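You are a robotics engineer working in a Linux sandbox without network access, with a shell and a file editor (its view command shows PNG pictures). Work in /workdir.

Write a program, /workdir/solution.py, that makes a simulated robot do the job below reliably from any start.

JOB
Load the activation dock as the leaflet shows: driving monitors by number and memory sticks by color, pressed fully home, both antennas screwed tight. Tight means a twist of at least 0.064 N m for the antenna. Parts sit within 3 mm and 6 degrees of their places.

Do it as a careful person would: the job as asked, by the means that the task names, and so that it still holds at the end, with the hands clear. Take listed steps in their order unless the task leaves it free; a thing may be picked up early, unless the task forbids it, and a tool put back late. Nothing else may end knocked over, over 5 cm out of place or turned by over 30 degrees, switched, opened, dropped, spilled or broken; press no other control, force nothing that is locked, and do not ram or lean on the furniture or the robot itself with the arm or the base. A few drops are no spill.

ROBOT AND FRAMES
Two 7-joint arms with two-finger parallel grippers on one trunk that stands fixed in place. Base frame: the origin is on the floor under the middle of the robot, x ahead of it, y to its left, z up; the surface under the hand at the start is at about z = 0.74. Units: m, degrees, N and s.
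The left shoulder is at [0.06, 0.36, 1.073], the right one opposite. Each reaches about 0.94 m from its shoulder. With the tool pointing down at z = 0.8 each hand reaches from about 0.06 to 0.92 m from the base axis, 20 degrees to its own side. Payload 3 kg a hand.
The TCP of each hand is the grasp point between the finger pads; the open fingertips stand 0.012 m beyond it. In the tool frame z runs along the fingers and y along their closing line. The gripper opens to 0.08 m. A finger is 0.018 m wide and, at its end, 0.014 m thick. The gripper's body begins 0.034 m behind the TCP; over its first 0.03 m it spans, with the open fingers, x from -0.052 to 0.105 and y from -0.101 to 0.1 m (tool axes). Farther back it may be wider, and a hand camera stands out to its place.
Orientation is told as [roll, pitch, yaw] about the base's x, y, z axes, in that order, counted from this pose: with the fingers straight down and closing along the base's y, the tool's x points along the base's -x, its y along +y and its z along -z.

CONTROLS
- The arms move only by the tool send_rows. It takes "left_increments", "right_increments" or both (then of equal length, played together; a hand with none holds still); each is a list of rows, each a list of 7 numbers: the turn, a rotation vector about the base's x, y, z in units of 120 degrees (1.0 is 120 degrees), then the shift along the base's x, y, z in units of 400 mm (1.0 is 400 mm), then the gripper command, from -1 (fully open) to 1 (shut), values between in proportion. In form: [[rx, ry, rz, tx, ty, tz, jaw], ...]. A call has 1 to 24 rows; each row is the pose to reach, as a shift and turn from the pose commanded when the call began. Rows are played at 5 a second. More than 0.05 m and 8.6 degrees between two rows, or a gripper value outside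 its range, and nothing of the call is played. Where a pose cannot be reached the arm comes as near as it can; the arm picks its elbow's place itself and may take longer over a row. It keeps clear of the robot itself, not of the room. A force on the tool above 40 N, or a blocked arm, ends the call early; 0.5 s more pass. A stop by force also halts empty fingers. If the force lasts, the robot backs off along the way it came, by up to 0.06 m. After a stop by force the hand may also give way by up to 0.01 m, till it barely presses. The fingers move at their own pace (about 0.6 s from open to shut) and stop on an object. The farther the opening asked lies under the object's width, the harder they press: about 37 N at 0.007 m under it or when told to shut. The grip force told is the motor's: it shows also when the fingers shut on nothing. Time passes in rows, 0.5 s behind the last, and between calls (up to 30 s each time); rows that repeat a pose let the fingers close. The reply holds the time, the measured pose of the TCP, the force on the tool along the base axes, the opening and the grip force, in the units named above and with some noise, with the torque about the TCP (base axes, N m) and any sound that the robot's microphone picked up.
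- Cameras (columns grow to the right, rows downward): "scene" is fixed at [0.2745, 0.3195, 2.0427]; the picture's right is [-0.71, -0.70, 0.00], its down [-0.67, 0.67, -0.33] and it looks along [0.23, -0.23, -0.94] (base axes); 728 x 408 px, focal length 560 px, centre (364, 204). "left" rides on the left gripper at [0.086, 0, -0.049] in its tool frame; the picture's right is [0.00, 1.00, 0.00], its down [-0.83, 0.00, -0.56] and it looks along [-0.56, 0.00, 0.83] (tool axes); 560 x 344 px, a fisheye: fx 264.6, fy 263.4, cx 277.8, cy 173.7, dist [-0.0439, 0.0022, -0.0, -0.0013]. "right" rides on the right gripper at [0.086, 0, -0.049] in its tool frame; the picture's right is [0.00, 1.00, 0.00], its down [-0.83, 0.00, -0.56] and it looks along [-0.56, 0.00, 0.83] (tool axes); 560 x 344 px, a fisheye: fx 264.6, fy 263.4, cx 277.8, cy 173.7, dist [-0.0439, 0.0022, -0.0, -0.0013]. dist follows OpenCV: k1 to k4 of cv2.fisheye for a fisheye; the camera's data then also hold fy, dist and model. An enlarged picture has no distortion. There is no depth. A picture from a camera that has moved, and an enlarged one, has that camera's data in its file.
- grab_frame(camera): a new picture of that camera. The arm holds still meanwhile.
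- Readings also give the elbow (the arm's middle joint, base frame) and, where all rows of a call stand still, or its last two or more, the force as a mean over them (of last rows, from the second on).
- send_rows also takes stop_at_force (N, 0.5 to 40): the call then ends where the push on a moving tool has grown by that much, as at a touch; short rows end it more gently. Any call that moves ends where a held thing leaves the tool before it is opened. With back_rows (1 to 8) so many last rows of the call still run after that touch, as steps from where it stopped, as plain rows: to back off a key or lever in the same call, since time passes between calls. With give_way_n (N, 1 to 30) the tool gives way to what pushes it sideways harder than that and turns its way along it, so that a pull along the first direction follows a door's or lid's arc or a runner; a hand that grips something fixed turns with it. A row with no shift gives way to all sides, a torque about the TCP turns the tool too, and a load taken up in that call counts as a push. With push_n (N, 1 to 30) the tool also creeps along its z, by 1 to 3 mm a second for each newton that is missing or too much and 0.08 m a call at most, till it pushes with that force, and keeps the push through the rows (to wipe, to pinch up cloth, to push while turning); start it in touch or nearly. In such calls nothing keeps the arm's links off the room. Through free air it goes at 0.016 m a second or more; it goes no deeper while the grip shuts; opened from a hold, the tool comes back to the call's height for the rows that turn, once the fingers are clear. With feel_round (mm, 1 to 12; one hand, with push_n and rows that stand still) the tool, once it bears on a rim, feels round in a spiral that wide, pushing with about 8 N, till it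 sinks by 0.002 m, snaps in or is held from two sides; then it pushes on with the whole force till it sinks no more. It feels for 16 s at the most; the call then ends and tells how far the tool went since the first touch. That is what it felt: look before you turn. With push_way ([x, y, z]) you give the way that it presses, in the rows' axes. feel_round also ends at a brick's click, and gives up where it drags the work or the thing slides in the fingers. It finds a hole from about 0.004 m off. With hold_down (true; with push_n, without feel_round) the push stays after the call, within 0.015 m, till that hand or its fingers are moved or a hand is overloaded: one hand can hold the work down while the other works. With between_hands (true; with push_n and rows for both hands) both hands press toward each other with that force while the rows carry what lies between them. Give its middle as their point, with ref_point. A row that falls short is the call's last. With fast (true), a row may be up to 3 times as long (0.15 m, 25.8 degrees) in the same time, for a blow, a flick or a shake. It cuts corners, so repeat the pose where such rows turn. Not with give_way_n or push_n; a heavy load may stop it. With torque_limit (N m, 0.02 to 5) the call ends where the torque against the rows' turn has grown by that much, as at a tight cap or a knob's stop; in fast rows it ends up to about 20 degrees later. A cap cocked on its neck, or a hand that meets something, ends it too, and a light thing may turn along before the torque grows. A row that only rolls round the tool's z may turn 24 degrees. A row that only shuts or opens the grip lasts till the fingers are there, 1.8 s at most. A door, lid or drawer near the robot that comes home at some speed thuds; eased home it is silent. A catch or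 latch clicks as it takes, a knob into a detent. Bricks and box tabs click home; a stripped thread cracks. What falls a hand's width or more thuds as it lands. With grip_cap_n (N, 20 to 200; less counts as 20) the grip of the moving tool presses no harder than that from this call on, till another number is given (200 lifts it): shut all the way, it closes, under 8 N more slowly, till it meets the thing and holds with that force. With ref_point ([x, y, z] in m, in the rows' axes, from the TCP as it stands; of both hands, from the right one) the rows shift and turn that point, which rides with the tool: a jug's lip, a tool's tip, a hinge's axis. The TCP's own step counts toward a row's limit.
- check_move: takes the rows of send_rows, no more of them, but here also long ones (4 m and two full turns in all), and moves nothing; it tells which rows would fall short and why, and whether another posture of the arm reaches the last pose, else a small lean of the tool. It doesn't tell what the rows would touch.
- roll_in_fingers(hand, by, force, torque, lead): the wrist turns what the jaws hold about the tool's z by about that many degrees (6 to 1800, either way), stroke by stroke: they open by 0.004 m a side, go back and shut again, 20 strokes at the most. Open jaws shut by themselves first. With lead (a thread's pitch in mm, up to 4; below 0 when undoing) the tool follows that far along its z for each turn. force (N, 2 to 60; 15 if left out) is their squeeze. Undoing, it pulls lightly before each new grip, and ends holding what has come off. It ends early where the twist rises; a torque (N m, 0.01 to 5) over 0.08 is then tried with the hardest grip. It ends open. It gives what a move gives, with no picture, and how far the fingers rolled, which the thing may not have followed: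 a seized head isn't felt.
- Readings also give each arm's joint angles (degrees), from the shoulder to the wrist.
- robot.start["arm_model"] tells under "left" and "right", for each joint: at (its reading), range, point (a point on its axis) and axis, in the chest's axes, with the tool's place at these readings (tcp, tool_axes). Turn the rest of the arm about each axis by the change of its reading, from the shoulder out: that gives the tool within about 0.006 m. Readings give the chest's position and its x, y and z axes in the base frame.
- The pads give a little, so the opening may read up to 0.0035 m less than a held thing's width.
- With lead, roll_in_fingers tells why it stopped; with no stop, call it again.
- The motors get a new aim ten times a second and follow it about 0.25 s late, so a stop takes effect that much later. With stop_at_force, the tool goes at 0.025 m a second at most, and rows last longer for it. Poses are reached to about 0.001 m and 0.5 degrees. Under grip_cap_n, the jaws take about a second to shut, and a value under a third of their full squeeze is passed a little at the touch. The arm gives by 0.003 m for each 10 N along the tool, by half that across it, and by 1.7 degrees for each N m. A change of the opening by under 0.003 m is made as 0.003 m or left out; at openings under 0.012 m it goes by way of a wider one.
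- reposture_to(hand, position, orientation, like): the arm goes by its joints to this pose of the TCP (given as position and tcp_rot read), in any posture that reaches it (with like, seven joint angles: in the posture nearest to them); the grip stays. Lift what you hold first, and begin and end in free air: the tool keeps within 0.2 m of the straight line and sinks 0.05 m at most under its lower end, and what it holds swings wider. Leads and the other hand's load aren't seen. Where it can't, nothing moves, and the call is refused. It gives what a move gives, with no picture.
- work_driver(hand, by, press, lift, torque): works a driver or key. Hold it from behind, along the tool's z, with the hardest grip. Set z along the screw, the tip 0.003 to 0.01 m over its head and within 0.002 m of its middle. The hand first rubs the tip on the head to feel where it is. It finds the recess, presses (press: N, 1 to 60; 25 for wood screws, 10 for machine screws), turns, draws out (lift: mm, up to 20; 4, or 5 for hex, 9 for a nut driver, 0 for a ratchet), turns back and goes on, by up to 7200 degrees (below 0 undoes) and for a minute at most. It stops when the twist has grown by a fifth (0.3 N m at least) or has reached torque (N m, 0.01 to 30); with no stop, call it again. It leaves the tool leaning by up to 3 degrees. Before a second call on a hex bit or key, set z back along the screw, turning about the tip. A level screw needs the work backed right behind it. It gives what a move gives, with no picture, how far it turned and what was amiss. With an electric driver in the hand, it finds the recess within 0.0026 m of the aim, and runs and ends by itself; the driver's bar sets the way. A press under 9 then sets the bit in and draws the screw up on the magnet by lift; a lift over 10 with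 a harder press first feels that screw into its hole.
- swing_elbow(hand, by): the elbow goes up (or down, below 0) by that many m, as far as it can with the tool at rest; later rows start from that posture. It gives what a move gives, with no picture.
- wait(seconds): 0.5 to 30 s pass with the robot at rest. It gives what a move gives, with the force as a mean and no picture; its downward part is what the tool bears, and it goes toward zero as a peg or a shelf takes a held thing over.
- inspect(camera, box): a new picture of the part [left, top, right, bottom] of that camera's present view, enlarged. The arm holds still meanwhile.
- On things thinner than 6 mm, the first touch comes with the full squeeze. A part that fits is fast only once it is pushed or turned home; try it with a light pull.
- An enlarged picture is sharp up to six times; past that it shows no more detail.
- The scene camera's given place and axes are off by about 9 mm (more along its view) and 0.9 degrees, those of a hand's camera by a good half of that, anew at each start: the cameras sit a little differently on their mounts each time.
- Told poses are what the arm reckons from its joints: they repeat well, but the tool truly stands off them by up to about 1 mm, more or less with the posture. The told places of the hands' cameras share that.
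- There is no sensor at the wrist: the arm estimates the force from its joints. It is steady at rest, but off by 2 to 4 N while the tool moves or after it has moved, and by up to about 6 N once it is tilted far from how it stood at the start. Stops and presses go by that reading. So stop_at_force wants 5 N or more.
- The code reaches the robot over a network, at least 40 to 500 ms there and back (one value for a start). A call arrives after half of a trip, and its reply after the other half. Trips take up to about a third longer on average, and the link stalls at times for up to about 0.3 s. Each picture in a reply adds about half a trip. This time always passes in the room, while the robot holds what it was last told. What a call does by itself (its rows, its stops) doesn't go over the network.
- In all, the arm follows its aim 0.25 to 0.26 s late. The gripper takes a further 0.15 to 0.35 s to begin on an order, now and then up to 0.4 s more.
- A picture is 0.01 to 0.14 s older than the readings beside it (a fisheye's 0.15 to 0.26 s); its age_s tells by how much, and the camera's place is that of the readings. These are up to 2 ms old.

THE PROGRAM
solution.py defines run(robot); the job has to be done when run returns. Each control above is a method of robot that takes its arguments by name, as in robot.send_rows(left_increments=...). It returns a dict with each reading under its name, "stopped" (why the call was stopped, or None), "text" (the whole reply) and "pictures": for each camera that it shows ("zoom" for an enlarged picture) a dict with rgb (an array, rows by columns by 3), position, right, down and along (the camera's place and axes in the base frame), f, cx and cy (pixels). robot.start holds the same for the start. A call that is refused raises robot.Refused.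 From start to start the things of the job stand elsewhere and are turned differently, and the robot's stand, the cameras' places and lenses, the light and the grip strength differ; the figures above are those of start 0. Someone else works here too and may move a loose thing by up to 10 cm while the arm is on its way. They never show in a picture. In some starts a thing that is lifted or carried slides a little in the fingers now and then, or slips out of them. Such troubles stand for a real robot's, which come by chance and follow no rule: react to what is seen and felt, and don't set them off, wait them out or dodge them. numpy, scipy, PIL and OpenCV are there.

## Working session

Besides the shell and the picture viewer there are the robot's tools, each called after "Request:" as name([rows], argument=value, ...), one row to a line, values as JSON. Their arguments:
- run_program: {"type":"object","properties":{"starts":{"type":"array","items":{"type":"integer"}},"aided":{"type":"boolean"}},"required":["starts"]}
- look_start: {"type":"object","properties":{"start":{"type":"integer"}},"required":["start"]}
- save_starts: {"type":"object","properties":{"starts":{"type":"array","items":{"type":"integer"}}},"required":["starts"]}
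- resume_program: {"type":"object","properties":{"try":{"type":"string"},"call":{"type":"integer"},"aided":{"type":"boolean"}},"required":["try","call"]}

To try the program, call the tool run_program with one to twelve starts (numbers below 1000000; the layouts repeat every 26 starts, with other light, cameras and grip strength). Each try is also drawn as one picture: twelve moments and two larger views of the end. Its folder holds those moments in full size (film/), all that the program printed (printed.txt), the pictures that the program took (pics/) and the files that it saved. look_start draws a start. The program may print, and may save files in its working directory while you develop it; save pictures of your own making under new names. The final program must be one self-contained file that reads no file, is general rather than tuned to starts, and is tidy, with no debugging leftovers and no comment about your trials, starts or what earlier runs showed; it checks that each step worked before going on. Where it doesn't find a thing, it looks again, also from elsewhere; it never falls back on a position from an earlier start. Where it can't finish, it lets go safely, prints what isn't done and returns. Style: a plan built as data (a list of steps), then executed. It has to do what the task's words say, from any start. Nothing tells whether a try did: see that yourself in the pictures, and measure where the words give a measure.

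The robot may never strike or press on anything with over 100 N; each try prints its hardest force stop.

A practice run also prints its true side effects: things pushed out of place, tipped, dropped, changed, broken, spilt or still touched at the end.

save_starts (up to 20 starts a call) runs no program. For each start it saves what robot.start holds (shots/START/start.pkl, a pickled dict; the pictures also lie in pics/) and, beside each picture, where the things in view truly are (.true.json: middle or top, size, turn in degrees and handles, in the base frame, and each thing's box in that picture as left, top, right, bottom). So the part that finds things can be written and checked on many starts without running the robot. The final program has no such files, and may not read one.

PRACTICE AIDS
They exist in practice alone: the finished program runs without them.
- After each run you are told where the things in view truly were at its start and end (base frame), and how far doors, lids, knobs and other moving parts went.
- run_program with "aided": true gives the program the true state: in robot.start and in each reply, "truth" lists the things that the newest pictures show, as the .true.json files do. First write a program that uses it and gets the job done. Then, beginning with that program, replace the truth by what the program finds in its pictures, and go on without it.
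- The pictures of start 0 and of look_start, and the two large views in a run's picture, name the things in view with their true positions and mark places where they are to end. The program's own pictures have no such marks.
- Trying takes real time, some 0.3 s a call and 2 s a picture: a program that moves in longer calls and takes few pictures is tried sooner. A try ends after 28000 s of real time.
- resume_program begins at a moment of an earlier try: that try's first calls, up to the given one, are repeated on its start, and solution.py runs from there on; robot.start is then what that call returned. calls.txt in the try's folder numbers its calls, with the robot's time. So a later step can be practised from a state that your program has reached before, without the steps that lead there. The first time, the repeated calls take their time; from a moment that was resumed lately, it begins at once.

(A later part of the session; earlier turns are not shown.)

```bash
cd /workdir; head -20 runs/018_start13/trace.txt | cut -c1-330; echo; cut -c1-210 runs/018_start0/trace.txt | head -70
```

```text
[45 c37] calibrate [632.9  -5.3 774. ] -90.0 shift [ 0.9 -0.4  0.1] cpu1
[45 c37] survey fix4 monitor 1:[491, -202, 751]l90 monitor 2:[811, 230, 751]l90 monitor 3:[750, -285, 767]l3 monitor 4:[476, 101, 760]l1 monitor 5:[601, 232, 767]l1 monitor 6:[688, -264, 767]l1 ple stick:[636, -304, 772]l1 ink stick:[569, 290, 772]l1 t antenna:[638, 284, 775]l1 t antenna:[703, -327, 775]l1 cpu35
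[82 c41] examine monitor 1 r a=0.89 [ 491.2 -202.5  751.8] err=[ 0.2 -0.5 -0.2] tilt=90.0/90 misfit=[319.3 -30.2 111.7] cpu1
[82 c42]      check right hand would fall short: row 11, 12, 13, 14, 15 (row 11: joint 7 at its end (1 is at the shoulder); short by 0.003 m and 74.0 degrees; another posture of the arm reaches the last pose)
[82 c43] choose r c=4.4 w=46/60 pick=[ 75. -28.] place=[120.  62.] goal=[462.9 -45.3 760. ] at=[-0.   6.  14.5] cpu0
[94 c50]       r {'stop_at_force': 7.0} p=[ 488.  -214.7  758. ] ang=[ 75.1 -28.    0.4] F=[ 0.8 -0.4  0.3] Mz=0.160 w=60.2  
[101 c54]   grip a=1.00 d=[ 0.6 -0.  -0.1] [ 0.1  0.2 -0.1] w=46.1 err=[ 0.4 -0.1 -0.8] tilt=0.1/0
[104 c57]       r {'stop_at_force': 7.0} p=[460.  -40.1 773.2] ang=[119.3  61.9  -1. ] F=[1.2 0.7 2.6] Mz=-0.240 w=46.1  
[117 c64] examine monitor 1 r a=0.85 [463.3 -45.2 759.9] err=[ 0.3 -0.2 -0.1] tilt=0.0/0 misfit=[230.5 -22.1 120. ] cpu1
[117 c65]      check left hand would fall short: row 6, 7, 8, 9, 10, 11, 12, 13, 14, 15, 16, 17, 18 (row 6: the arm would meet the other arm; short by 0.063 m and 3.0 degrees; another posture of the arm reaches the last p
[117 c66]      check left hand would fall short: row 6, 7, 8, 9, 10, 11, 12, 13, 14, 15, 16, 17, 18 (row 6: the arm would meet the other arm; short by 0.007 m and 1.0 degrees; another posture of the arm reaches the last p
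[117 c67] choose r c=0.6 w=24/38 pick=[-150.    0.] place=[90.  0.] goal=[665.9  64.8 782. ] at=[0.  0.  8.5] cpu0
[125 c73]       r {'stop_at_force': 7.0} p=[463.4 -45.2 767.5] ang=[-149.9    0.     0.2] F=[ 2.  -1.2 -0.2] Mz=0.040 w=38.4  
[130 c76]       r {} p=[511.9 -18.1 817.4] ang=[-178.6   -0.1    0.2] F=[-1.2  0.  -1.3] Mz=0.040 w=0.0 stopped in row 6 (right hand): the held thing left the tool; the comma 
[130 c76] PRINT the right arm fell short by 175 mm and 91 degrees (stopped in row 6 (right hand): the held thing left the tool; the commanded pose is now the measured one)
[179 c106] survey fix4 monitor 1:[449, -56, 762]l89 monitor 2:[812, 230, 751]l90 monitor 3:[751, -286, 767]l6 monitor 4:[476, 102, 759]l0 monitor 5:[601, 232, 767]l0 monitor 6:[688, -264, 767]l0 ple stick:[636, -304, 772]l1 ink stick:[569, 290, 772]l2 t antenna:[638, 284, 773]l0 t antenna:[703, -327, 775]l1 cpu28
[217 c110] examine monitor 1 l a=0.91 [449.1 -56.6 763.6] err=[ 0.1 -0.6  0.6] tilt=90.0/90 misfit=[248.4 -18.4 152.5] cpu1
[217 c111] choose l c=3.1 w=24/38 pick=[-129.3   52. ] place=[-90. -38.] goal=[442.9 -65.3 760. ] at=[ 3.  -0.  14.5] cpu0
[227 c115]       l {'stop_at_force': 7.0} p=[439.8 -67.3 767. ] ang=[-129.3   52.    -0.1] F=[ 0.9 -0.3 -0.2] Mz=0.390 w=38.1  
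[234 c119]   grip a=0.89 d=[-1.3  0.   0.1] [-0. -0.  0.] w=24.0 err=[ 0.  -0.8  0.5] tilt=0.1/0

[51 c37] calibrate [682.8  95.4 774. ] -90.1 shift [-1.3  1.2 -0.2] cpu1
[51 c37] survey fix4 monitor 1:[518, -167, 767]l1 monitor 2:[798, 290, 752]l89 monitor 3:[783, -123, 751]l89 monitor 4:[490, 159, 752]l89 monitor 5:[632, 325, 768]l2 monitor 6:[577, -139, 768]l0 ple stick:[569,
[87 c41] examine monitor 1 r a=1.00 [ 518.8 -166.6  768.6] err=[-0.2  0.4  0.6] tilt=0.0/0 misfit=[386.  -13.4  25.8] cpu1
[87 c42]      check left hand would fall short: row 7, 8, 9, 10, 11, 12 (row 7: the arm would meet the other arm; short by 0.022 m and 2.0 degrees; another posture of the arm reaches the last pose)
[87 c43]      check left hand would fall short: row 7, 8, 9, 10, 11, 12 (row 7: the arm would meet the other arm; short by 0.053 m and 2.0 degrees; another posture of the arm reaches the last pose)
[87 c44]      check left hand would fall short: row 9, 10, 11, 12, 13, 14 (row 9: the arm would meet the other arm; short by 0.048 m and 10.0 degrees; another posture of the arm reaches the last pose)
[87 c44] PRINT there is no way to take the monitor 1
[134 c73] survey fix4 monitor 1:[518, -167, 767]l2 monitor 2:[798, 290, 752]l89 monitor 3:[783, -124, 751]l89 monitor 4:[490, 159, 752]l89 monitor 5:[632, 325, 768]l1 monitor 6:[577, -139, 768]l0 ple stick:[569
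[169 c77] examine monitor 1 l a=0.84 [ 519.  -166.8  768.3] err=[0.  0.2 0.3] tilt=0.5/0 misfit=[386.1 -13.7  26. ] cpu1
[169 c78] choose l c=0.1 w=24/38 pick=[-64.1   0. ] place=[-90.1   0.5] goal=[715.8 165.4 782. ] at=[0.  0.  8.5] cpu0
[178 c83]       l {'stop_at_force': 7.0} p=[ 518.8 -166.8  777.6] ang=[-64.4  -0.2   0. ] F=[-0.4  0.6  1.5] Mz=-0.080 w=38.1  
[184 c87]   grip a=0.87 d=[-0.9 -0.1  0.2] [-0.1  0.2  0. ] w=24.0 err=[-0.6  0.1  0.7] tilt=0.4/1
[184 c88] look_at_dock [-0.3 -0.1  0.1] cpu0
[191 c93]       l {'stop_at_force': 7.0} p=[715.9 166.  796.4] ang=[-90.1   0.4  -0.3] F=[ 0.1  0.5 -2.9] Mz=-0.070 w=24.0 stopped in row 1 (left hand): the force on the tool changed by as much 
[193 c94]       l {'push_n': 18} p=[715.9 165.7 791.1] ang=[-90.1   0.4  -0.1] F=[-5.7  3.4 16.7] Mz=-0.080 w=24.0  ['heard: snap']
[195 c96] ease rest=0.4 p=[715.9 165.7 791.1] ang=[-90.1   0.3  -0.1] F=[0.8 0.8 2.9] Mz=-0.060 w=24.0 cpu0
[208 c103] examine monitor 1 l a=0.82 [715.7 165.3 782.5] err=[-0.3  0.3  0.5] tilt=0.0/0 misfit=[0.2 0.5 0.3] cpu1
[217 c107] examine monitor 2 l a=0.96 [797.9 289.9 752.7] err=[-0.1  0.9  0.7] tilt=90.0/90 misfit=[211.2 -29.3 157.7] cpu1
[217 c108] choose l c=7.4 w=40/54 pick=[-121.8    4. ] place=[-30.   4.] goal=[492.7  35.6 752. ] at=[0. 3. 0.] cpu6
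[232 c115]       l {'stop_at_force': 7.0} p=[797.8 289.1 755.6] ang=[-121.8    4.    -0.1] F=[-0.5  1.   1. ] Mz=-0.040 w=54.1  
[239 c119]   grip a=0.93 d=[ 0.1 -0.2  0.3] [-0.2 -0.   0.1] w=39.7 err=[ 0.1 -0.   0.7] tilt=90.0/90
[245 c124]       l {'stop_at_force': 7.0} p=[492.8  35.  755.6] ang=[-30.    4.1  -0.2] F=[-1.   0.2  0.3] Mz=0.110 w=39.7 stopped in row 1 (left hand): the force on the tool changed by as much 
[258 c131] examine monitor 2 l a=0.99 [493.1  35.9 752.7] err=[0.1 0.9 0.7] tilt=90.0/90 misfit=[230.5 -29.3 138.6] cpu1
[258 c132] choose l c=4.3 w=46/60 pick=[-120.1  -32. ] place=[-120.   58.] goal=[492.7  35.6 760. ] at=[-0.   6.   8.5] cpu0
[266 c136]       l {'stop_at_force': 7.0} p=[497.1  42.6 758.7] ang=[-120.   -31.7    0.1] F=[-0.6  0.  -0.2] Mz=-0.030 w=59.5  
[274 c140]   grip a=0.99 d=[ 0.5 -0.1  0.2] [-0.   0.7 -0. ] w=46.1 err=[-0.5 -0.2 -0.1] tilt=0.5/0
[279 c145]       l {'stop_at_force': 7.0} p=[489.6  31.  768. ] ang=[-120.2   57.4    0.1] F=[-1.5  2.   4.7] Mz=-0.030 w=46.1  
[293 c152] examine monitor 2 l a=0.95 [492.8  36.3 760.6] err=[-0.2  0.3  0.6] tilt=0.0/0 misfit=[230.6 -21.4 120.1] cpu1
[293 c153] choose l c=0.5 w=24/38 pick=[149.8   0. ] place=[-90.1  -0. ] goal=[715.8  95.4 782. ] at=[ 0.  -0.   8.5] cpu0
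[303 c159]       l {'stop_at_force': 7.0} p=[491.9  36.3 768.8] ang=[149.8  -0.3  -0.4] F=[-1.2  0.7  0.4] Mz=0.050 w=38.7  
[310 c163]   grip a=0.87 d=[-0.1  0.   0.3] [-0.2  0.3  0.1] w=24.0 err=[-0.1  0.3  0. ] tilt=0.6/1
[310 c164] look_at_dock [-0.4  0.1  0.3] cpu0
[317 c169]       l {'stop_at_force': 7.0} p=[715.8  95.2 796.9] ang=[-89.9  -0.5  -0.3] F=[ 0.8 -1.4 -4. ] Mz=-0.040 w=24.0 stopped in row 1 (left hand): the force on the tool changed by as much 
[319 c170]       l {'push_n': 18} p=[715.9  94.9 791.2] ang=[-89.9  -0.4  -0.3] F=[-5.6  1.8 15.1] Mz=-0.120 w=24.0  ['heard: snap']
[322 c173] ease rest=0.3 p=[715.8  94.9 791.2] ang=[-89.9  -0.5  -0.2] F=[ 2.9 -2.5  0.9] Mz=-0.220 w=24.0 cpu0
[335 c180] examine monitor 2 l a=0.86 [715.7  95.3 782.6] err=[-0.3  0.3  0.6] tilt=0.0/0 misfit=[0.1 0.6 0.2] cpu1
[350 c185] examine monitor 3 r a=0.95 [ 782.1 -123.3  752.7] err=[-0.9  0.7  0.7] tilt=90.0/90 misfit=[162.8 -29.3 106. ] cpu1
[350 c186] choose r c=4.5 w=46/60 pick=[ 63.3 -28. ] place=[120.  62.] goal=[492.7  15.6 760. ] at=[ 0.   6.  17.5] cpu0
[362 c193]       r {'stop_at_force': 7.0} p=[ 774.2 -137.7  758.3] ang=[ 63.6 -28.2  -0.4] F=[1.8 1.8 0.6] Mz=0.270 w=60.2  
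[370 c197]   grip a=0.95 d=[-1.  0.  0.] [-0.3 -0.5  0.2] w=46.1 err=[-0.7  0.9 -0.3] tilt=0.5/1
[375 c202]       r {'stop_at_force': 7.0} p=[489.8  20.5 778.1] ang=[120.8  62.6   0.3] F=[-0.5 -0.3  1.1] Mz=0.270 w=46.1  
[388 c209] examine monitor 3 r a=0.69 [493.   15.  760.4] err=[-1.   1.   0.4] tilt=0.0/0 misfit=[223.  -21.6 119.8] cpu1
[388 c210]      check left hand would fall short: row 5, 6, 7, 8, 9, 10, 11, 12, 13, 14, 15, 16, 17 (row 5: the arm would meet the other arm; short by 0.079 m and 4.0 degrees; no clear posture reaches the last 
[388 c211] choose r c=0.9 w=24/38 pick=[-150.3   -8. ] place=[89.9 -8. ] goal=[715.7  25.4 782. ] at=[-0.  -0.   8.5] cpu0
[398 c218]       r {'stop_at_force': 7.0} p=[493.6  13.9 769.1] ang=[-150.7   -8.2   -0.3] F=[0.7 1.8 0.2] Mz=0.240 w=38.1  
[406 c222]   grip a=0.83 d=[-0.8 -0.1  0.9] [ 0.2  0.4 -0.1] w=24.0 err=[-0.6  1.4  0.2] tilt=0.9/1
[406 c223] look_at_dock [0.  0.3 0.3] cpu0
[412 c228]       r {'stop_at_force': 7.0} p=[715.3  25.1 800.3] ang=[89.6 -8.3  0.1] F=[-0.7  0.7 -0.4] Mz=0.020 w=24.0 stopped in row 1 (right hand): the force on the tool changed by as muc 
[415 c229]       r {'push_n': 18} p=[715.6  25.7 796.5] ang=[89.7 -8.4  0.2] F=[-10.   -4.4  18.2] Mz=0.080 w=24.0  
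[418 c230]       r {'push_n': 24} p=[715.5  25.8 791.6] ang=[89.7 -8.5 -0.1] F=[-13.2  -3.4  24.4] Mz=-0.080 w=24.0  ['heard: snap']
[420 c233] ease rest=0.7 p=[715.4  25.8 791.6] ang=[89.7 -8.4  0. ] F=[1.  4.7 1.2] Mz=0.220 w=24.0 cpu0
[432 c240] examine monitor 3 r a=0.92 [715.4  25.4 783.1] err=[-0.6  0.4  1.1] tilt=0.0/0 misfit=[0.2 1.1 0.5] cpu1
[441 c244] examine monitor 4 r a=0.90 [490.4 158.9 752.4] err=[-0.6  0.9  0.4] tilt=90.0/90 misfit=[159.6 -29.6 115.7] cpu1
[441 c245] choose r c=4.4 w=46/60 pick=[ 82.3 -28. ] place=[150.  62.] goal=[512.8 135.6 760. ] at=[ 0.   6.  17.5] cpu1
[452 c252]       r {'stop_at_force': 7.0} p=[487.9 142.6 758. ] ang=[ 82.3 -28.   -0.1] F=[0.8 2.3 0.7] Mz=0.020 w=60.2  
[460 c256]   grip a=0.85 d=[-3.1  0.   5.1] [-0.   7.9  0. ] w=46.1 err=[ 1.9 -1.3 -5.8] tilt=8.0/0
[462 c258]       r {'stop_at_force': 7.0} p=[507.8 139.1 781.4] ang=[150.   54.2  -0.1] F=[ 1.4  1.4 -2.1] Mz=0.140 w=46.1  
[476 c265] examine monitor 4 r a=0.96 [509.3 139.8 760.8] err=[-0.7  0.8  0.8] tilt=0.0/0 misfit=[142.8 -21.2 151.1] cpu1
[476 c266]      check left hand would fall short: row 4, 5, 6, 7, 8, 9, 10, 11, 12, 13, 14, 15, 16 (row 4: the arm would meet the other arm; short by 0.005 m and 1.0 degrees; another posture of the arm reaches 
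[476 c267]      check left hand would fall short: row 4, 5, 6, 7, 8, 9, 10, 11, 12, 13, 14, 15, 16, 17, 18 (row 4: the arm would meet the other arm; short by 0.084 m and 6.0 degrees; another posture of the arm 
[476 c268]      check left hand would fall short: row 4, 5, 6, 7, 8, 9, 10, 11, 12, 13, 14, 15, 16, 17 (row 4: the arm would meet the other arm; short by 0.035 m and 10.0 degrees; another posture of the arm rea
[476 c269]      check left hand would fall short: row 6, 7, 8, 9, 10, 11, 12, 13, 14, 15, 16 (row 6: the arm would meet the other arm; short by 0.046 m and 23.0 degrees; another posture of the arm reaches the l
[476 c269] PRINT there is no way to take the monitor 4
[528 c299] survey fix4 monitor 4:[509, 140, 760]l1 monitor 5:[632, 325, 768]l1 monitor 6:[577, -139, 767]l1 ple stick:[569, -204, 771]l2 ink stick:[591, 376, 772]l0 t antenna:[660, 383, 775]l0 t antenna:[633, -
[555 c303] examine monitor 4 l a=0.92 [509.2 139.9 760.7] err=[-0.8  0.9  0.7] tilt=0.0/0 misfit=[142.9 -21.3 151.1] cpu1
[555 c304] choose l c=0.9 w=24/38 pick=[61.  0.] place=[-90.1   0. ] goal=[649.8 165.4 782. ] at=[0.  0.  8.5] cpu0
[566 c311]       l {'stop_at_force': 7.0} p=[509.  139.8 769.3] ang=[61.   0.2  0. ] F=[0.4 0.4 1.7] Mz=-0.020 w=38.4  
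[575 c316]   grip a=0.87 d=[-0.4 -0.   0.5] [-0.2  0.4  0. ] w=24.0 err=[-0.4  0.   0.9] tilt=0.4/0
[575 c317] look_at_dock [-0.3 -0.1  0.1] cpu0
[582 c322]       l {'stop_at_force': 7.0} p=[649.9 165.7 797.8] ang=[-90.   -0.4  -0.1] F=[ 0.3 -0.4 -4.5] Mz=0.000 w=24.0 stopped in row 1 (left hand): the force on the tool changed by as much 
```

View /workdir/runs/018_start0/film.png

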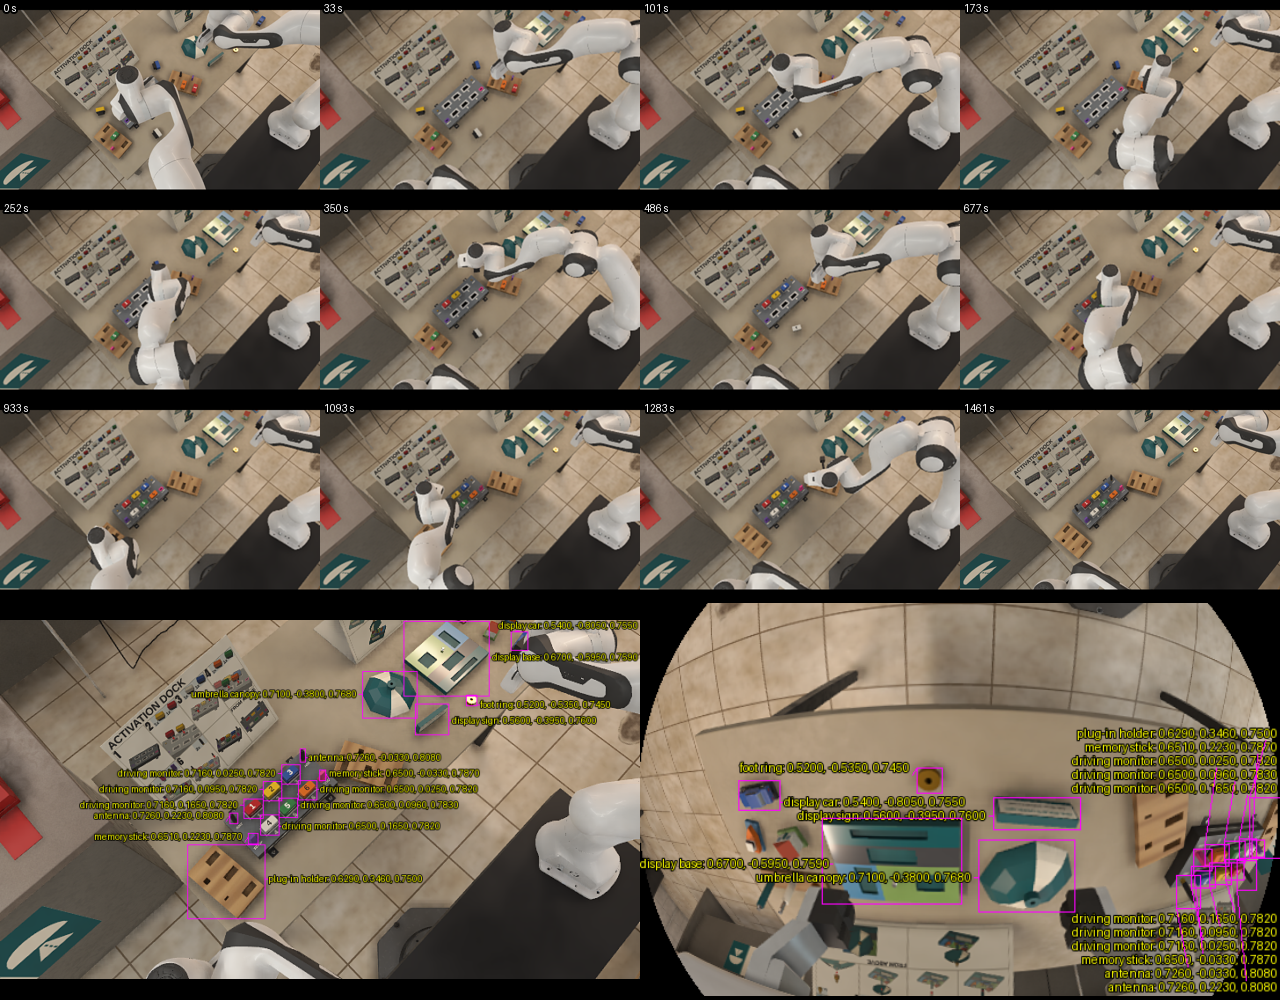

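```bash
cd /workdir && sed -n '21,36p' runs/018_start13/trace.txt | cut -c1-230; echo; sed -n '71,$p' runs/018_start0/trace.txt | grep -v "check left\|check right\|look_at_dock\|survey" | sed 's/stopped in row/row/; s/(left hand)//; s/(right hand)//; s/the force on the tool changed.*/FORCE/; s/stop_at_force/saf/' | cut -c1-170
```

```text
[238 c124]       l {'stop_at_force': 7.0} p=[442.5 -61.8 774.2] ang=[-90.1 -37.9  -0.2] F=[-0.2  1.7  0.5] Mz=0.180 w=24.0  
[252 c131] examine monitor 1 l a=0.90 [442.5 -65.7 760.4] err=[-0.5 -0.7  0.4] tilt=0.0/0 misfit=[258.7 -21.6 179.8] cpu1
[252 c132] choose l c=0.6 w=46/60 pick=[179.8   0. ] place=[0. 0.] goal=[665.9  64.8 782. ] at=[ 0.  -0.   8.5] cpu0
[263 c139]       l {'stop_at_force': 7.0} p=[442.2 -66.3 768.9] ang=[179.6   0.3   0.2] F=[-1.6 -2.9 -0.3] Mz=0.220 w=60.2  
[268 c142]       l {} p=[479.9 -43.6 816.6] ang=[-150.     0.1    0. ] F=[-2.2  0.   0.7] Mz=0.210 w=19.5 stopped in row 6 (left hand): the held thing left the tool; the comman 
[268 c142] PRINT the left arm fell short by 215 mm and 150 degrees (stopped in row 6 (left hand): the held thing left the tool; the commanded pose is now the measured one)
[269 c143]       l {} p=[479.6 -43.4 817.2] ang=[-150.2    0.2    0. ] F=[-2.  -0.7  1.1] Mz=0.170 w=28.2  ['heard: thud, thud, thud']
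[315 c172] survey fix4 monitor 1:None monitor 2:[812, 230, 751]l90 monitor 3:[750, -285, 767]l0 monitor 4:[476, 102, 759]l0 monitor 5:[601, 233, 767]l5 monitor 6:[688, -264, 767]l0 ple stick:[636, -304, 772]l2 ink stick:[568, 290,
[315 c172] PRINT the monitor 1 was not found
[390 c201] survey fix4 monitor 1:None monitor 2:[812, 230, 751]l90 monitor 3:[751, -285, 768]l7 monitor 4:[476, 102, 759]l2 monitor 5:[601, 232, 767]l5 monitor 6:[688, -264, 767]l2 ple stick:[637, -304, 772]l1 ink stick:[569, 290,
[390 c201] PRINT the monitor 1 was not found
[464 c230] survey fix4 monitor 1:None monitor 2:[812, 230, 751]l90 monitor 3:[750, -285, 767]l0 monitor 4:None monitor 5:[601, 232, 767]l0 monitor 6:[688, -264, 767]l0 ple stick:[636, -304, 772]l1 ink stick:[569, 290, 772]l1 t ant
[464 c230] PRINT the monitor 1 was not found
[538 c259] survey fix4 monitor 1:None monitor 2:[811, 230, 752]l90 monitor 3:[751, -285, 768]l6 monitor 4:[476, 102, 760]l0 monitor 5:[601, 232, 768]l0 monitor 6:[688, -264, 767]l0 ple stick:[637, -304, 772]l0 ink stick:[569, 289,
[538 c259] PRINT the monitor 1 was not found
[612 c288] survey fix4 monitor 1:None monitor 2:[812, 231, 751]l90 monitor 3:[751, -285, 768]l6 monitor 4:[476, 102, 760]l2 monitor 5:[601, 232, 768]l3 monitor 6:[689, -264, 767]l3 ple stick:[637, -304, 772]l1 ink stick:[569, 289,

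[584 c323]       l {'push_n': 18} p=[649.6 165.2 791.5] ang=[-90.   -0.3   0. ] F=[-5.3  1.6 15.9] Mz=-0.040 w=24.0  ['heard: snap']
[586 c325] ease rest=0.2 p=[649.6 165.2 791.5] ang=[-90.   -0.3   0. ] F=[ 1.4 -2.1  2.8] Mz=-0.090 w=24.0 cpu0
[601 c333] examine monitor 4 l a=0.83 [649.5 165.4 782.8] err=[-0.5  0.4  0.8] tilt=0.0/0 misfit=[0.3 0.8 0. ] cpu1
[610 c337] examine monitor 5 l a=0.77 [631.7 324.5 768.7] err=[-0.3  0.5  0.7] tilt=0.0/0 misfit=[229.8 -13.3   6.7] cpu1
[610 c338] choose l c=0.0 w=24/38 pick=[-83.4   0. ] place=[-90.1  -0. ] goal=[649.8  95.4 782. ] at=[-0.   0.   8.5] cpu0
[619 c343]       l {'saf': 7.0} p=[631.8 324.7 776.9] ang=[-83.3   0.2   0. ] F=[0.3 0.3 2.3] Mz=0.030 w=37.8  
[626 c347]   grip a=0.81 d=[-0.9 -0.1  1.4] [-0.1  2.9  0. ] w=24.0 err=[-0.3  0.  -1.2] tilt=2.6/1
[632 c353]       l {'saf': 7.0} p=[649.7  96.8 797.2] ang=[-89.9  -2.5   0.1] F=[ 2.7 -1.1 -5.9] Mz=0.120 w=24.0 row 1 : FORCE
[634 c354]       l {'push_n': 18} p=[649.8  96.9 792.4] ang=[-89.9  -3.3   0.2] F=[-4.8  2.3 16.7] Mz=0.020 w=24.0  ['heard: snap']
[636 c356] ease rest=-0.6 p=[649.8  96.9 792.4] ang=[-89.9  -3.3   0.2] F=[ 2.  -1.4  3.1] Mz=0.020 w=24.0 cpu0
[649 c363] examine monitor 5 l a=0.92 [649.8  96.4 784.1] err=[-0.2  0.4  1.1] tilt=2.9/3 misfit=[0.9 2.1 2.9] cpu1
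[658 c367] examine monitor 6 l a=1.00 [ 577.4 -138.3  768.7] err=[-0.6  0.7  0.7] tilt=0.0/0 misfit=[179.  -13.3  25.7] cpu1
[658 c369] choose l c=0.1 w=24/38 pick=[-64.3   0. ] place=[-90.1  -0. ] goal=[649.7  25.4 782. ] at=[0.  0.  8.5] cpu0
[670 c376]       l {'saf': 7.0} p=[ 577.3 -138.3  776.8] ang=[-64.5  -0.4   0. ] F=[ 0.2 -0.3  0.3] Mz=-0.090 w=38.4  
[675 c380]   grip a=0.88 d=[-0.7 -0.1  0.1] [-0.1  0.6  0.1] w=24.0 err=[0.1 0.6 0.7] tilt=0.7/1
[682 c386]       l {'saf': 7.0} p=[649.6  25.7 795.9] ang=[-90.   -0.4   0. ] F=[ 1.5  0.8 -2.7] Mz=-0.030 w=24.0 row 1 : FORCE
[684 c387]       l {'push_n': 18} p=[649.7  25.6 790.8] ang=[-90.   -0.5   0.1] F=[-3.9  2.8 16.6] Mz=-0.010 w=24.0  ['heard: snap']
[687 c390] ease rest=-0.2 p=[649.7  25.6 790.8] ang=[-90.   -0.5   0.1] F=[ 3.3 -2.9  0.2] Mz=-0.070 w=24.0 cpu0
[700 c397] examine monitor 6 l a=0.83 [649.7  25.3 782.8] err=[-0.3  0.3  0.8] tilt=0.0/0 misfit=[0.1 0.8 0. ] cpu1
[710 c401] examine purple stick l a=0.88 [ 569.6 -203.   773.6] err=[-0.4  1.   0.6] tilt=0.0/0 misfit=[433.9 -13.4  26.7] cpu1
[710 c402] choose l c=0.6 w=9/23 pick=[-63.4  -8. ] place=[-90.1  -8. ] goal=[649.9 223.4 787. ] at=[-0.  0. 12.] cpu0
[723 c409]       l {'saf': 7.0} p=[ 569.3 -203.   784.6] ang=[-64.2  -8.1  -0.2] F=[0.8 0.5 1.7] Mz=0.070 w=23.0  
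[730 c413]   grip a=0.94 d=[-1.5 -0.   0. ] [ 0.   4.9 -0. ] w=9.0 err=[-0.4 -0.5 -0. ] tilt=4.9/0
[736 c419]       l {'saf': 7.0} p=[649.4 226.5 808. ] ang=[-90.2 -12.9   0.4] F=[ 0.6  0.8 -0.9] Mz=-0.140 w=9.0 row 1 : FORCE
[739 c420]       l {'push_n': 18} p=[649.7 226.5 803.9] ang=[-90.2 -12.9   0.3] F=[-5.4  3.1 16.8] Mz=-0.070 w=9.0  
[742 c421]       l {'push_n': 24} p=[650.4 226.5 803.8] ang=[-90.  -12.8   0. ] F=[-8.   2.3 23.5] Mz=0.060 w=9.0  
[744 c422]       l {'push_n': 30} p=[650.5 226.4 803.6] ang=[-90.  -12.7   0.1] F=[-8.8  3.8 29.6] Mz=0.060 w=9.0  
[746 c424] ease rest=0.0 p=[650.3 226.4 803.6] ang=[-90.  -12.8   0.2] F=[0.6 2.3 3.4] Mz=0.030 w=9.0 cpu0
[760 c431] examine purple stick l a=0.68 [649.4 225.2 792.6] err=[-0.6  0.2  0.6] tilt=5.6/5 misfit=[1.8 5.6 5.7] cpu1
[771 c435]       l {'saf': 7.0} p=[650.5 226.3 829.7] ang=[180.    0.    0.1] F=[0.5 0.6 6.2] Mz=0.070 w=0.0  
[774 c436]       l {'push_n': 22} p=[651.5 224.7 829. ] ang=[-180.     0.2    0.4] F=[-3.1 -0.4 22. ] Mz=-0.070 w=0.0  
[777 c437]       l {'push_n': 30} p=[652.2 224.3 828.7] ang=[-179.9    0.3    0.3] F=[-5.4  0.9 31.5] Mz=0.050 w=0.0  
[779 c438]       l {} p=[652.8 223.8 828. ] ang=[-179.9    0.2    0.2] F=[0.5 1.9 7.6] Mz=-0.030 w=9.0 row 6 : the force on the tool passed its limit a 
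[780 c439] ease rest=1.2 p=[652.6 223.8 828.9] ang=[-179.9    0.2    0.2] F=[1.3 1.3 0.7] Mz=0.120 w=0.0 cpu0
[790 c445] examine purple stick l a=0.82 [650.6 222.1 791.4] err=[-0.4  0.1  0.4] tilt=3.5/4 misfit=[1.5 4.4 3.5] cpu1
[798 c448]       l {'saf': 7.0} p=[651.1 221.  828.3] ang=[180.   -0.1  -0.1] F=[0.8 0.1 2.4] Mz=0.090 w=0.0 row 1 : FORCE
[800 c449]       l {'push_n': 22} p=[652.1 221.  827.7] ang=[-180.    -0.1   -0.4] F=[-5.9  2.6 22.7] Mz=0.100 w=0.0  
[803 c450]       l {'push_n': 30} p=[652.1 221.  827.6] ang=[-179.9   -0.    -0.5] F=[-9.1  3.7 31.6] Mz=0.120 w=0.0  
[805 c451]       l {} p=[653.2 222.2 827.5] ang=[-179.9   -0.1   -0.7] F=[-0.2  1.3  4.1] Mz=0.040 w=0.0 row 6 : the force on the tool passed its limit a 
[805 c451] ease rest=0.4 p=[653.2 222.2 827.5] ang=[-179.9   -0.1   -0.7] F=[-0.2  1.3  4.1] Mz=0.040 w=0.0 cpu0
[815 c457] examine purple stick l a=0.80 [650.6 222.2 790.9] err=[-0.4  0.2  0.9] tilt=3.4/3 misfit=[1.4 3.9 3.4] cpu1
[823 c460]       l {'saf': 7.0} p=[651.5 221.8 827.6] ang=[-179.9   -0.2   -0.2] F=[0.1 2.4 5.9] Mz=0.070 w=0.0  
[825 c461]       l {'push_n': 22} p=[651.9 221.8 827.2] ang=[-179.9   -0.1   -0.4] F=[-5.   4.6 21.9] Mz=0.060 w=0.0  
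[828 c462]       l {'push_n': 30} p=[651.9 221.7 827.1] ang=[-179.9   -0.1   -0.6] F=[-7.8  6.1 31.1] Mz=0.050 w=0.0  
[830 c463]       l {} p=[652.9 222.3 827.1] ang=[-179.9   -0.1   -0.7] F=[-1.9  2.5  7.8] Mz=-0.020 w=0.0 row 6 : the force on the tool passed its limit a 
[831 c464] ease rest=1.9 p=[652.3 221.9 827.7] ang=[-179.9   -0.1   -0.6] F=[0.1 1.2 1.1] Mz=0.130 w=0.0 cpu0
[841 c470] examine purple stick l a=0.82 [650.3 222.9 790.5] err=[-0.7  0.9  0.5] tilt=2.0/2 misfit=[0.7 3.5 2. ] cpu1
[849 c473]       l {'saf': 7.0} p=[651.6 223.4 827.1] ang=[180.    0.   -0.4] F=[0.9 2.  1.4] Mz=0.020 w=0.0 row 1 : FORCE
[852 c474]       l {'push_n': 22} p=[652.6 222.3 827.1] ang=[180.    0.1  -0.7] F=[-3.3  5.4 22.5] Mz=-0.020 w=0.0  
[854 c475]       l {'push_n': 30} p=[652.6 222.  827. ] ang=[180.    0.1  -0.7] F=[-4.9  4.4 28.7] Mz=-0.010 w=0.0  
[856 c476]       l {} p=[653.2 222.2 826.6] ang=[179.9   0.   -0.8] F=[-1.9  0.7  5.4] Mz=0.250 w=9.6 row 7 : the force on the tool passed its limit a 
[856 c476] ease rest=1.5 p=[653.2 222.2 826.6] ang=[179.9   0.   -0.8] F=[-1.9  0.7  5.4] Mz=0.250 w=9.6 cpu0
[866 c482] examine purple stick l a=0.80 [650.6 222.7 790.2] err=[-0.4  0.7  1.2] tilt=2.4/2 misfit=[1.  3.2 2.4] cpu1
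[874 c485]       l {'saf': 7.0} p=[651.4 222.4 827. ] ang=[179.9   0.1   0.1] F=[-0.5  0.6  4.1] Mz=0.030 w=0.0  
[876 c486]       l {'push_n': 22} p=[651.9 222.3 826.6] ang=[179.9  -0.3  -0.3] F=[-6.6  5.2 22.2] Mz=-0.050 w=0.0  
[879 c487]       l {'push_n': 30} p=[651.9 222.  826.5] ang=[179.9  -0.4  -0.4] F=[-10.7   5.3  29.1] Mz=-0.020 w=0.0  
[881 c488]       l {} p=[653.1 222.1 826.3] ang=[179.9  -0.4  -0.6] F=[-1.2  1.3  6.2] Mz=0.060 w=0.0 row 6 : the force on the tool passed its limit a 
[882 c489] ease rest=0.2 p=[652.9 221.8 826.9] ang=[179.9  -0.4  -0.5] F=[0.  0.6 1.5] Mz=0.110 w=0.0 cpu0
[892 c495] examine purple stick l a=0.76 [650.9 223.  790.2] err=[-0.1  0.   1.2] tilt=2.2/2 misfit=[1.  3.2 2.2] cpu1
[900 c498]       l {'saf': 7.0} p=[651.8 222.6 826.4] ang=[179.6   0.    0.3] F=[1.1 0.4 3.6] Mz=-0.020 w=0.0  
[902 c499]       l {'push_n': 22} p=[652.7 222.6 826.3] ang=[179.6   0.2  -0.1] F=[-4.1  1.7 21.7] Mz=0.070 w=0.0  
[905 c500]       l {'push_n': 30} p=[652.4 222.5 824.2] ang=[179.6   0.1  -0.2] F=[-9.2  5.5 29.7] Mz=0.130 w=0.0  ['heard: snap']
[907 c502] ease rest=1.4 p=[652.2 222.6 824.3] ang=[179.6   0.1   0. ] F=[-1.1  1.6  4.9] Mz=0.130 w=0.0 cpu0
[917 c508] examine purple stick l a=0.58 [650.9 222.8 787.7] err=[-0.1 -0.2  0.7] tilt=0.0/2 misfit=[1.2 0.7 0.2] cpu1
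[926 c512] examine pink stick l a=1.00 [590.5 375.4 773.8] err=[-0.5  0.4  0.8] tilt=0.0/0 misfit=[412.2 -13.2   5.9] cpu1
[926 c513] choose l c=0.4 w=9/23 pick=[-84.2   0. ] place=[-90.1   0. ] goal=[649.6 -32.6 787. ] at=[ 0. -0. 12.] cpu0
[935 c517]       l {'saf': 7.0} p=[590.3 374.3 785.5] ang=[-84.1  -0.2  -0.3] F=[0.2 1.9 2.1] Mz=0.090 w=23.0  
[942 c521]   grip a=1.00 d=[ 0.8 -0.   0.3] [-0.   0.2 -0. ] w=9.0 err=[-0.2  0.5  0.3] tilt=0.3/1
[948 c527]       l {'saf': 7.0} p=[650.  -34.  807.8] ang=[-90.1  -0.5  -0.2] F=[0.2 0.6 0.4] Mz=0.110 w=9.0 row 1 : FORCE
[951 c528]       l {'push_n': 18} p=[650.3 -34.1 804.3] ang=[-90.1  -0.5  -0.1] F=[-4.5  5.4 18.7] Mz=0.030 w=9.0  
[954 c529]       l {'push_n': 24} p=[650.6 -34.2 804.1] ang=[-90.1  -0.5  -0.1] F=[-5.5  6.4 22.6] Mz=0.040 w=9.0  
[956 c530]       l {'push_n': 30} p=[650.6 -34.  799.7] ang=[-90.1  -0.5  -0.1] F=[-9.2  8.9 29.9] Mz=0.090 w=9.0  ['heard: snap']
[959 c533] ease rest=1.0 p=[650.3 -34.  799.7] ang=[-90.1  -0.4  -0.2] F=[ 1.6 -0.1  3.5] Mz=0.080 w=9.0 cpu0
[970 c540] examine pink stick l a=0.80 [650.  -33.1 787.5] err=[-0.  -0.1  0.5] tilt=0.0/1 misfit=[0.7 0.5 0.1] cpu1
[980 c544] examine left antenna l a=0.86 [660.5 383.6 778.4] err=[0.5 0.6 0.4] tilt=0.0/0 misfit=[173.5 -28.6   0. ] cpu1
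[980 c545] choose l c=0.0 w=13/27 pick=[-64.1   0. ] place=[-70.1   0. ] goal=[726.9 223.3 807. ] at=[-0.  0.  2.] cpu1
[991 c552]       l {'saf': 7.0} p=[660.4 383.2 780.9] ang=[-64.4  -0.1   0.2] F=[ 1.1 -0.1  2.5] Mz=-0.070 w=27.5  
[997 c556]   grip a=0.94 d=[ 0.1 -0.   0.7] [-0.2  0.2 -0. ] w=13.1 err=[-0.6  0.1 -0.1] tilt=0.4/0
[1003 c562]       l {'saf': 7.0} p=[727.  222.9 816.6] ang=[-70.2   0.1  -0.3] F=[-0.6  0.7 -0.6] Mz=0.080 w=12.8 row 1 : FORCE
[1010 c563]       l {'push_n': 10, 'feel_round': 4} p=[725.4 222.3 813.6] ang=[-70.   -0.3   0.4] F=[1.4 2.2 1. ] Mz=0.030 w=12.8 row 10 : it sank and bears again, or is 
[1013 c564]       l {'push_n': 6} p=[726.1 221.8 813.6] ang=[-70.   -0.4   0.5] F=[0.5 2.4 5.8] Mz=0.030 w=12.8  
[1014 c565] ease rest=-0.3 p=[725.8 222.1 813.6] ang=[-70.   -0.3   0.4] F=[1.4 1.7 3.6] Mz=0.040 w=12.8 cpu0
[1027 c572] examine left antenna l a=0.74 [725.6 223.8 811.5] err=[-0.4  0.8  0.5] tilt=0.0/0 misfit=[1.4 4.5 0. ] cpu1
[1038 c578]       l {'saf': 7.0} p=[725.8 223.8 818.5] ang=[40.1 -0.2  0.3] F=[-0.9  1.3  2.3] Mz=-0.110 w=25.6  
[1041 c580]       l {'push_n': 5, 'torque_limit': 0.095} p=[725.8 223.4 818.6] ang=[31.1  0.2  0.2] F=[-0.4  2.1  2.7] Mz=-0.060 w=12.2 row 3 : the torque grew by the amo
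[1041 c580] ease rest=2.7 p=[725.8 223.4 818.6] ang=[31.1  0.2  0.2] F=[-0.4  2.1  2.7] Mz=-0.060 w=12.2 cpu0
[1046 c584]       l {'torque_limit': 0.095} p=[725.8 223.4 818.6] ang=[26.4  0.   0.1] F=[-0.3  1.6  1.8] Mz=0.050 w=12.2 row 3 : the torque grew by the amount asked; the
[1051 c588]       l {'torque_limit': 0.095} p=[726.  223.5 818.8] ang=[30.6  0.  -0.1] F=[1.  0.7 1.2] Mz=-0.030 w=12.2 row 3 : the torque grew by the amount asked; the 
[1063 c595] examine left antenna l a=0.86 [725.8 223.6 811.5] err=[-0.2  0.6  0.5] tilt=0.0/0 misfit=[1.1 4.5 0. ] cpu1
[1073 c598]       l {'saf': 7.0} p=[725.7 223.9 818.3] ang=[39.9 -0.2  0.1] F=[-0.8  2.9  2.7] Mz=-0.060 w=25.9  
[1076 c600]       l {'push_n': 5, 'torque_limit': 0.095} p=[725.9 223.6 818.4] ang=[36.3  0.   0. ] F=[ 0.1 -0.5  2.5] Mz=-0.030 w=12.2 row 2 : the torque grew by the amo
[1076 c600] ease rest=2.3 p=[725.9 223.6 818.4] ang=[36.3  0.   0. ] F=[ 0.1 -0.5  2.5] Mz=-0.030 w=12.2 cpu0
[1081 c604]       l {'torque_limit': 0.095} p=[725.9 223.6 818.4] ang=[16.  0.  0.] F=[1.  1.9 2.7] Mz=-0.150 w=12.2 row 4 : the torque grew by the amount asked; the 
[1093 c611]       l {'torque_limit': 0.095} p=[725.5 223.4 818.1] ang=[-152.    0.    0.] F=[-0.1  2.6  1.4] Mz=0.050 w=12.2  
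[1112 c619]       l {'torque_limit': 0.095} p=[726.1 223.5 817.8] ang=[-152.    -0.1   -0.1] F=[-1.   2.   1.9] Mz=-0.010 w=12.2  
[1130 c627]       l {'torque_limit': 0.095} p=[725.5 223.2 818.3] ang=[-151.6    0.     0.1] F=[-0.3 -0.3  1.7] Mz=-0.050 w=12.2  
[1148 c635]       l {'torque_limit': 0.095} p=[725.7 223.  818.4] ang=[-105.8    0.1    0. ] F=[0.4 0.6 2. ] Mz=0.050 w=12.2 row 20 : the torque grew by the amount asked;
[1160 c640]       l {'torque_limit': 0.095} p=[725.9 223.5 818.4] ang=[-51.7  -0.2  -0. ] F=[0.6 0.7 1.8] Mz=0.020 w=12.2 row 13 : the torque grew by the amount asked; th
[1173 c647] examine left antenna l a=0.88 [725.6 223.7 809.3] err=[-0.4  0.7  0.3] tilt=0.0/0 misfit=[1.4 2.3 0. ] cpu1
[1183 c653]       l {'saf': 7.0} p=[725.2 223.3 816.4] ang=[40.   0.  -0.2] F=[-0.3  2.4  1.6] Mz=-0.070 w=25.9  
[1185 c655]       l {'push_n': 5, 'torque_limit': 0.095} p=[725.5 223.1 816.4] ang=[37.1  0.   0. ] F=[0.2 2.1 1.5] Mz=0.070 w=12.2 row 2 : the torque grew by the amount 
[1185 c655] ease rest=1.0 p=[725.5 223.1 816.4] ang=[37.1  0.   0. ] F=[0.2 2.1 1.5] Mz=0.070 w=12.2 cpu0
[1190 c659]       l {'torque_limit': 0.095} p=[725.6 223.4 816.3] ang=[14.5  0.1 -0. ] F=[-0.7  1.   2.1] Mz=0.000 w=12.2 row 4 : the torque grew by the amount asked; the
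[1200 c663]       l {'torque_limit': 0.095} p=[725.9 223.7 816. ] ang=[-128.    -0.1    0. ] F=[0.8 0.7 0.5] Mz=-0.050 w=12.2 row 23 : the torque grew by the amount asked
[1212 c670] examine left antenna l a=0.87 [725.9 223.6 808.7] err=[-0.1  0.6  0.7] tilt=0.0/0 misfit=[1.  1.7 0. ] cpu1
[1222 c674] examine right antenna l a=0.80 [ 633.  -172.8  778.7] err=[0.  0.2 0.7] tilt=0.0/0 misfit=[168.5 -28.3   0. ] cpu1
[1222 c682] PRINT there is no way to take the right antenna
[1291 c717] examine right antenna r a=0.83 [ 632.5 -173.   778.6] err=[-0.5 -0.   0.6] tilt=0.0/0 misfit=[169.  -28.4   0. ] cpu1
[1291 c718] choose r c=0.0 w=13/27 pick=[24.  0.] place=[29.9  0. ] goal=[726.6 -32.7 807. ] at=[-0. -0.  2.] cpu1
[1303 c725]       r {'saf': 7.0} p=[ 631.8 -173.1  780.7] ang=[23.9 -0.4 -0.3] F=[0.9 0.2 0.8] Mz=-0.100 w=27.2  
[1309 c729]   grip a=0.85 d=[-1.9  0.   1.4] [ 0.   0.2 -0. ] w=13.1 err=[-0.2  1.1 -0.3] tilt=0.2/1
[1315 c735]       r {'saf': 7.0} p=[726.1 -34.4 817.7] ang=[29.9 -0.6 -0.2] F=[ 1.1  1.4 -1. ] Mz=0.010 w=13.1 row 1 : FORCE
[1320 c736]       r {'push_n': 10, 'feel_round': 4} p=[724.4 -33.3 814.1] ang=[29.9 -0.7  0.3] F=[ 1.6  0.2 -0.1] Mz=0.000 w=12.8 row 10 : it sank and bears again, or is 
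[1323 c737]       r {'push_n': 6} p=[724.4 -33.3 814.1] ang=[29.9 -0.7  0.3] F=[-1.2 -0.6  4.9] Mz=-0.010 w=12.8  
[1324 c739] ease rest=-2.1 p=[724.4 -33.3 814.1] ang=[29.9 -0.7  0.3] F=[ 1.3  0.9 -0.6] Mz=-0.020 w=12.8 cpu0
[1337 c746] examine right antenna r a=0.83 [725.5 -32.7 812.1] err=[-0.5  0.3  1.1] tilt=0.0/0 misfit=[1.1 5.1 0. ] cpu1
[1346 c749]       r {'saf': 7.0} p=[725.7 -32.7 819.6] ang=[168.2   0.1  -0.3] F=[ 2.2  1.6 -1.2] Mz=0.220 w=25.9  
[1353 c751]       r {'push_n': 5, 'torque_limit': 0.095} p=[725.1 -32.7 819.2] ang=[-23.9   0.    0. ] F=[-6.4 -2.2  6.9] Mz=0.090 w=12.2  
[1354 c752] ease rest=-2.0 p=[725.1 -32.7 819.2] ang=[-23.8   0.    0. ] F=[-2.3  0.5  0.5] Mz=0.110 w=12.2 cpu0
[1371 c760]       r {'torque_limit': 0.095} p=[725.8 -33.  818.6] ang=[-23.9   0.    0. ] F=[ 0.9  0.  -2.4] Mz=-0.020 w=12.2  
[1389 c768]       r {'torque_limit': 0.095} p=[725.2 -32.7 819.3] ang=[-23.9  -0.1  -0. ] F=[3.  2.9 2.7] Mz=0.100 w=12.2  
[1404 c773]       r {'torque_limit': 0.095} p=[725.2 -32.6 818.5] ang=[-23.9   0.    0. ] F=[-0.4  4.2  0.2] Mz=0.000 w=12.2  
[1420 c779]       r {'torque_limit': 0.095} p=[725.4 -32.8 818.7] ang=[-24.5   0.2  -0.1] F=[-1.8 -1.3 -0.7] Mz=0.060 w=11.8  
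[1436 c787]       r {'torque_limit': 0.095} p=[725.5 -33.1 819. ] ang=[81.9  0.1  0.2] F=[ 1.1 -0.4 -0.7] Mz=0.070 w=12.2 row 12 : the torque grew by the amount asked; t 
[1443 c792]       r {'torque_limit': 0.095} p=[725.6 -33.  818.8] ang=[165.2  -0.2   0. ] F=[ 3.1  0.2 -1.3] Mz=0.070 w=12.2 row 2 : the torque grew by the amount asked; 
[1456 c799] examine right antenna r a=0.85 [725.4 -32.9 808.8] err=[-0.6  0.1  0.8] tilt=0.0/0 misfit=[1.2 1.8 0. ] cpu1
[1461 c800] PRINT The dock is loaded.
[1461 c800] END
```

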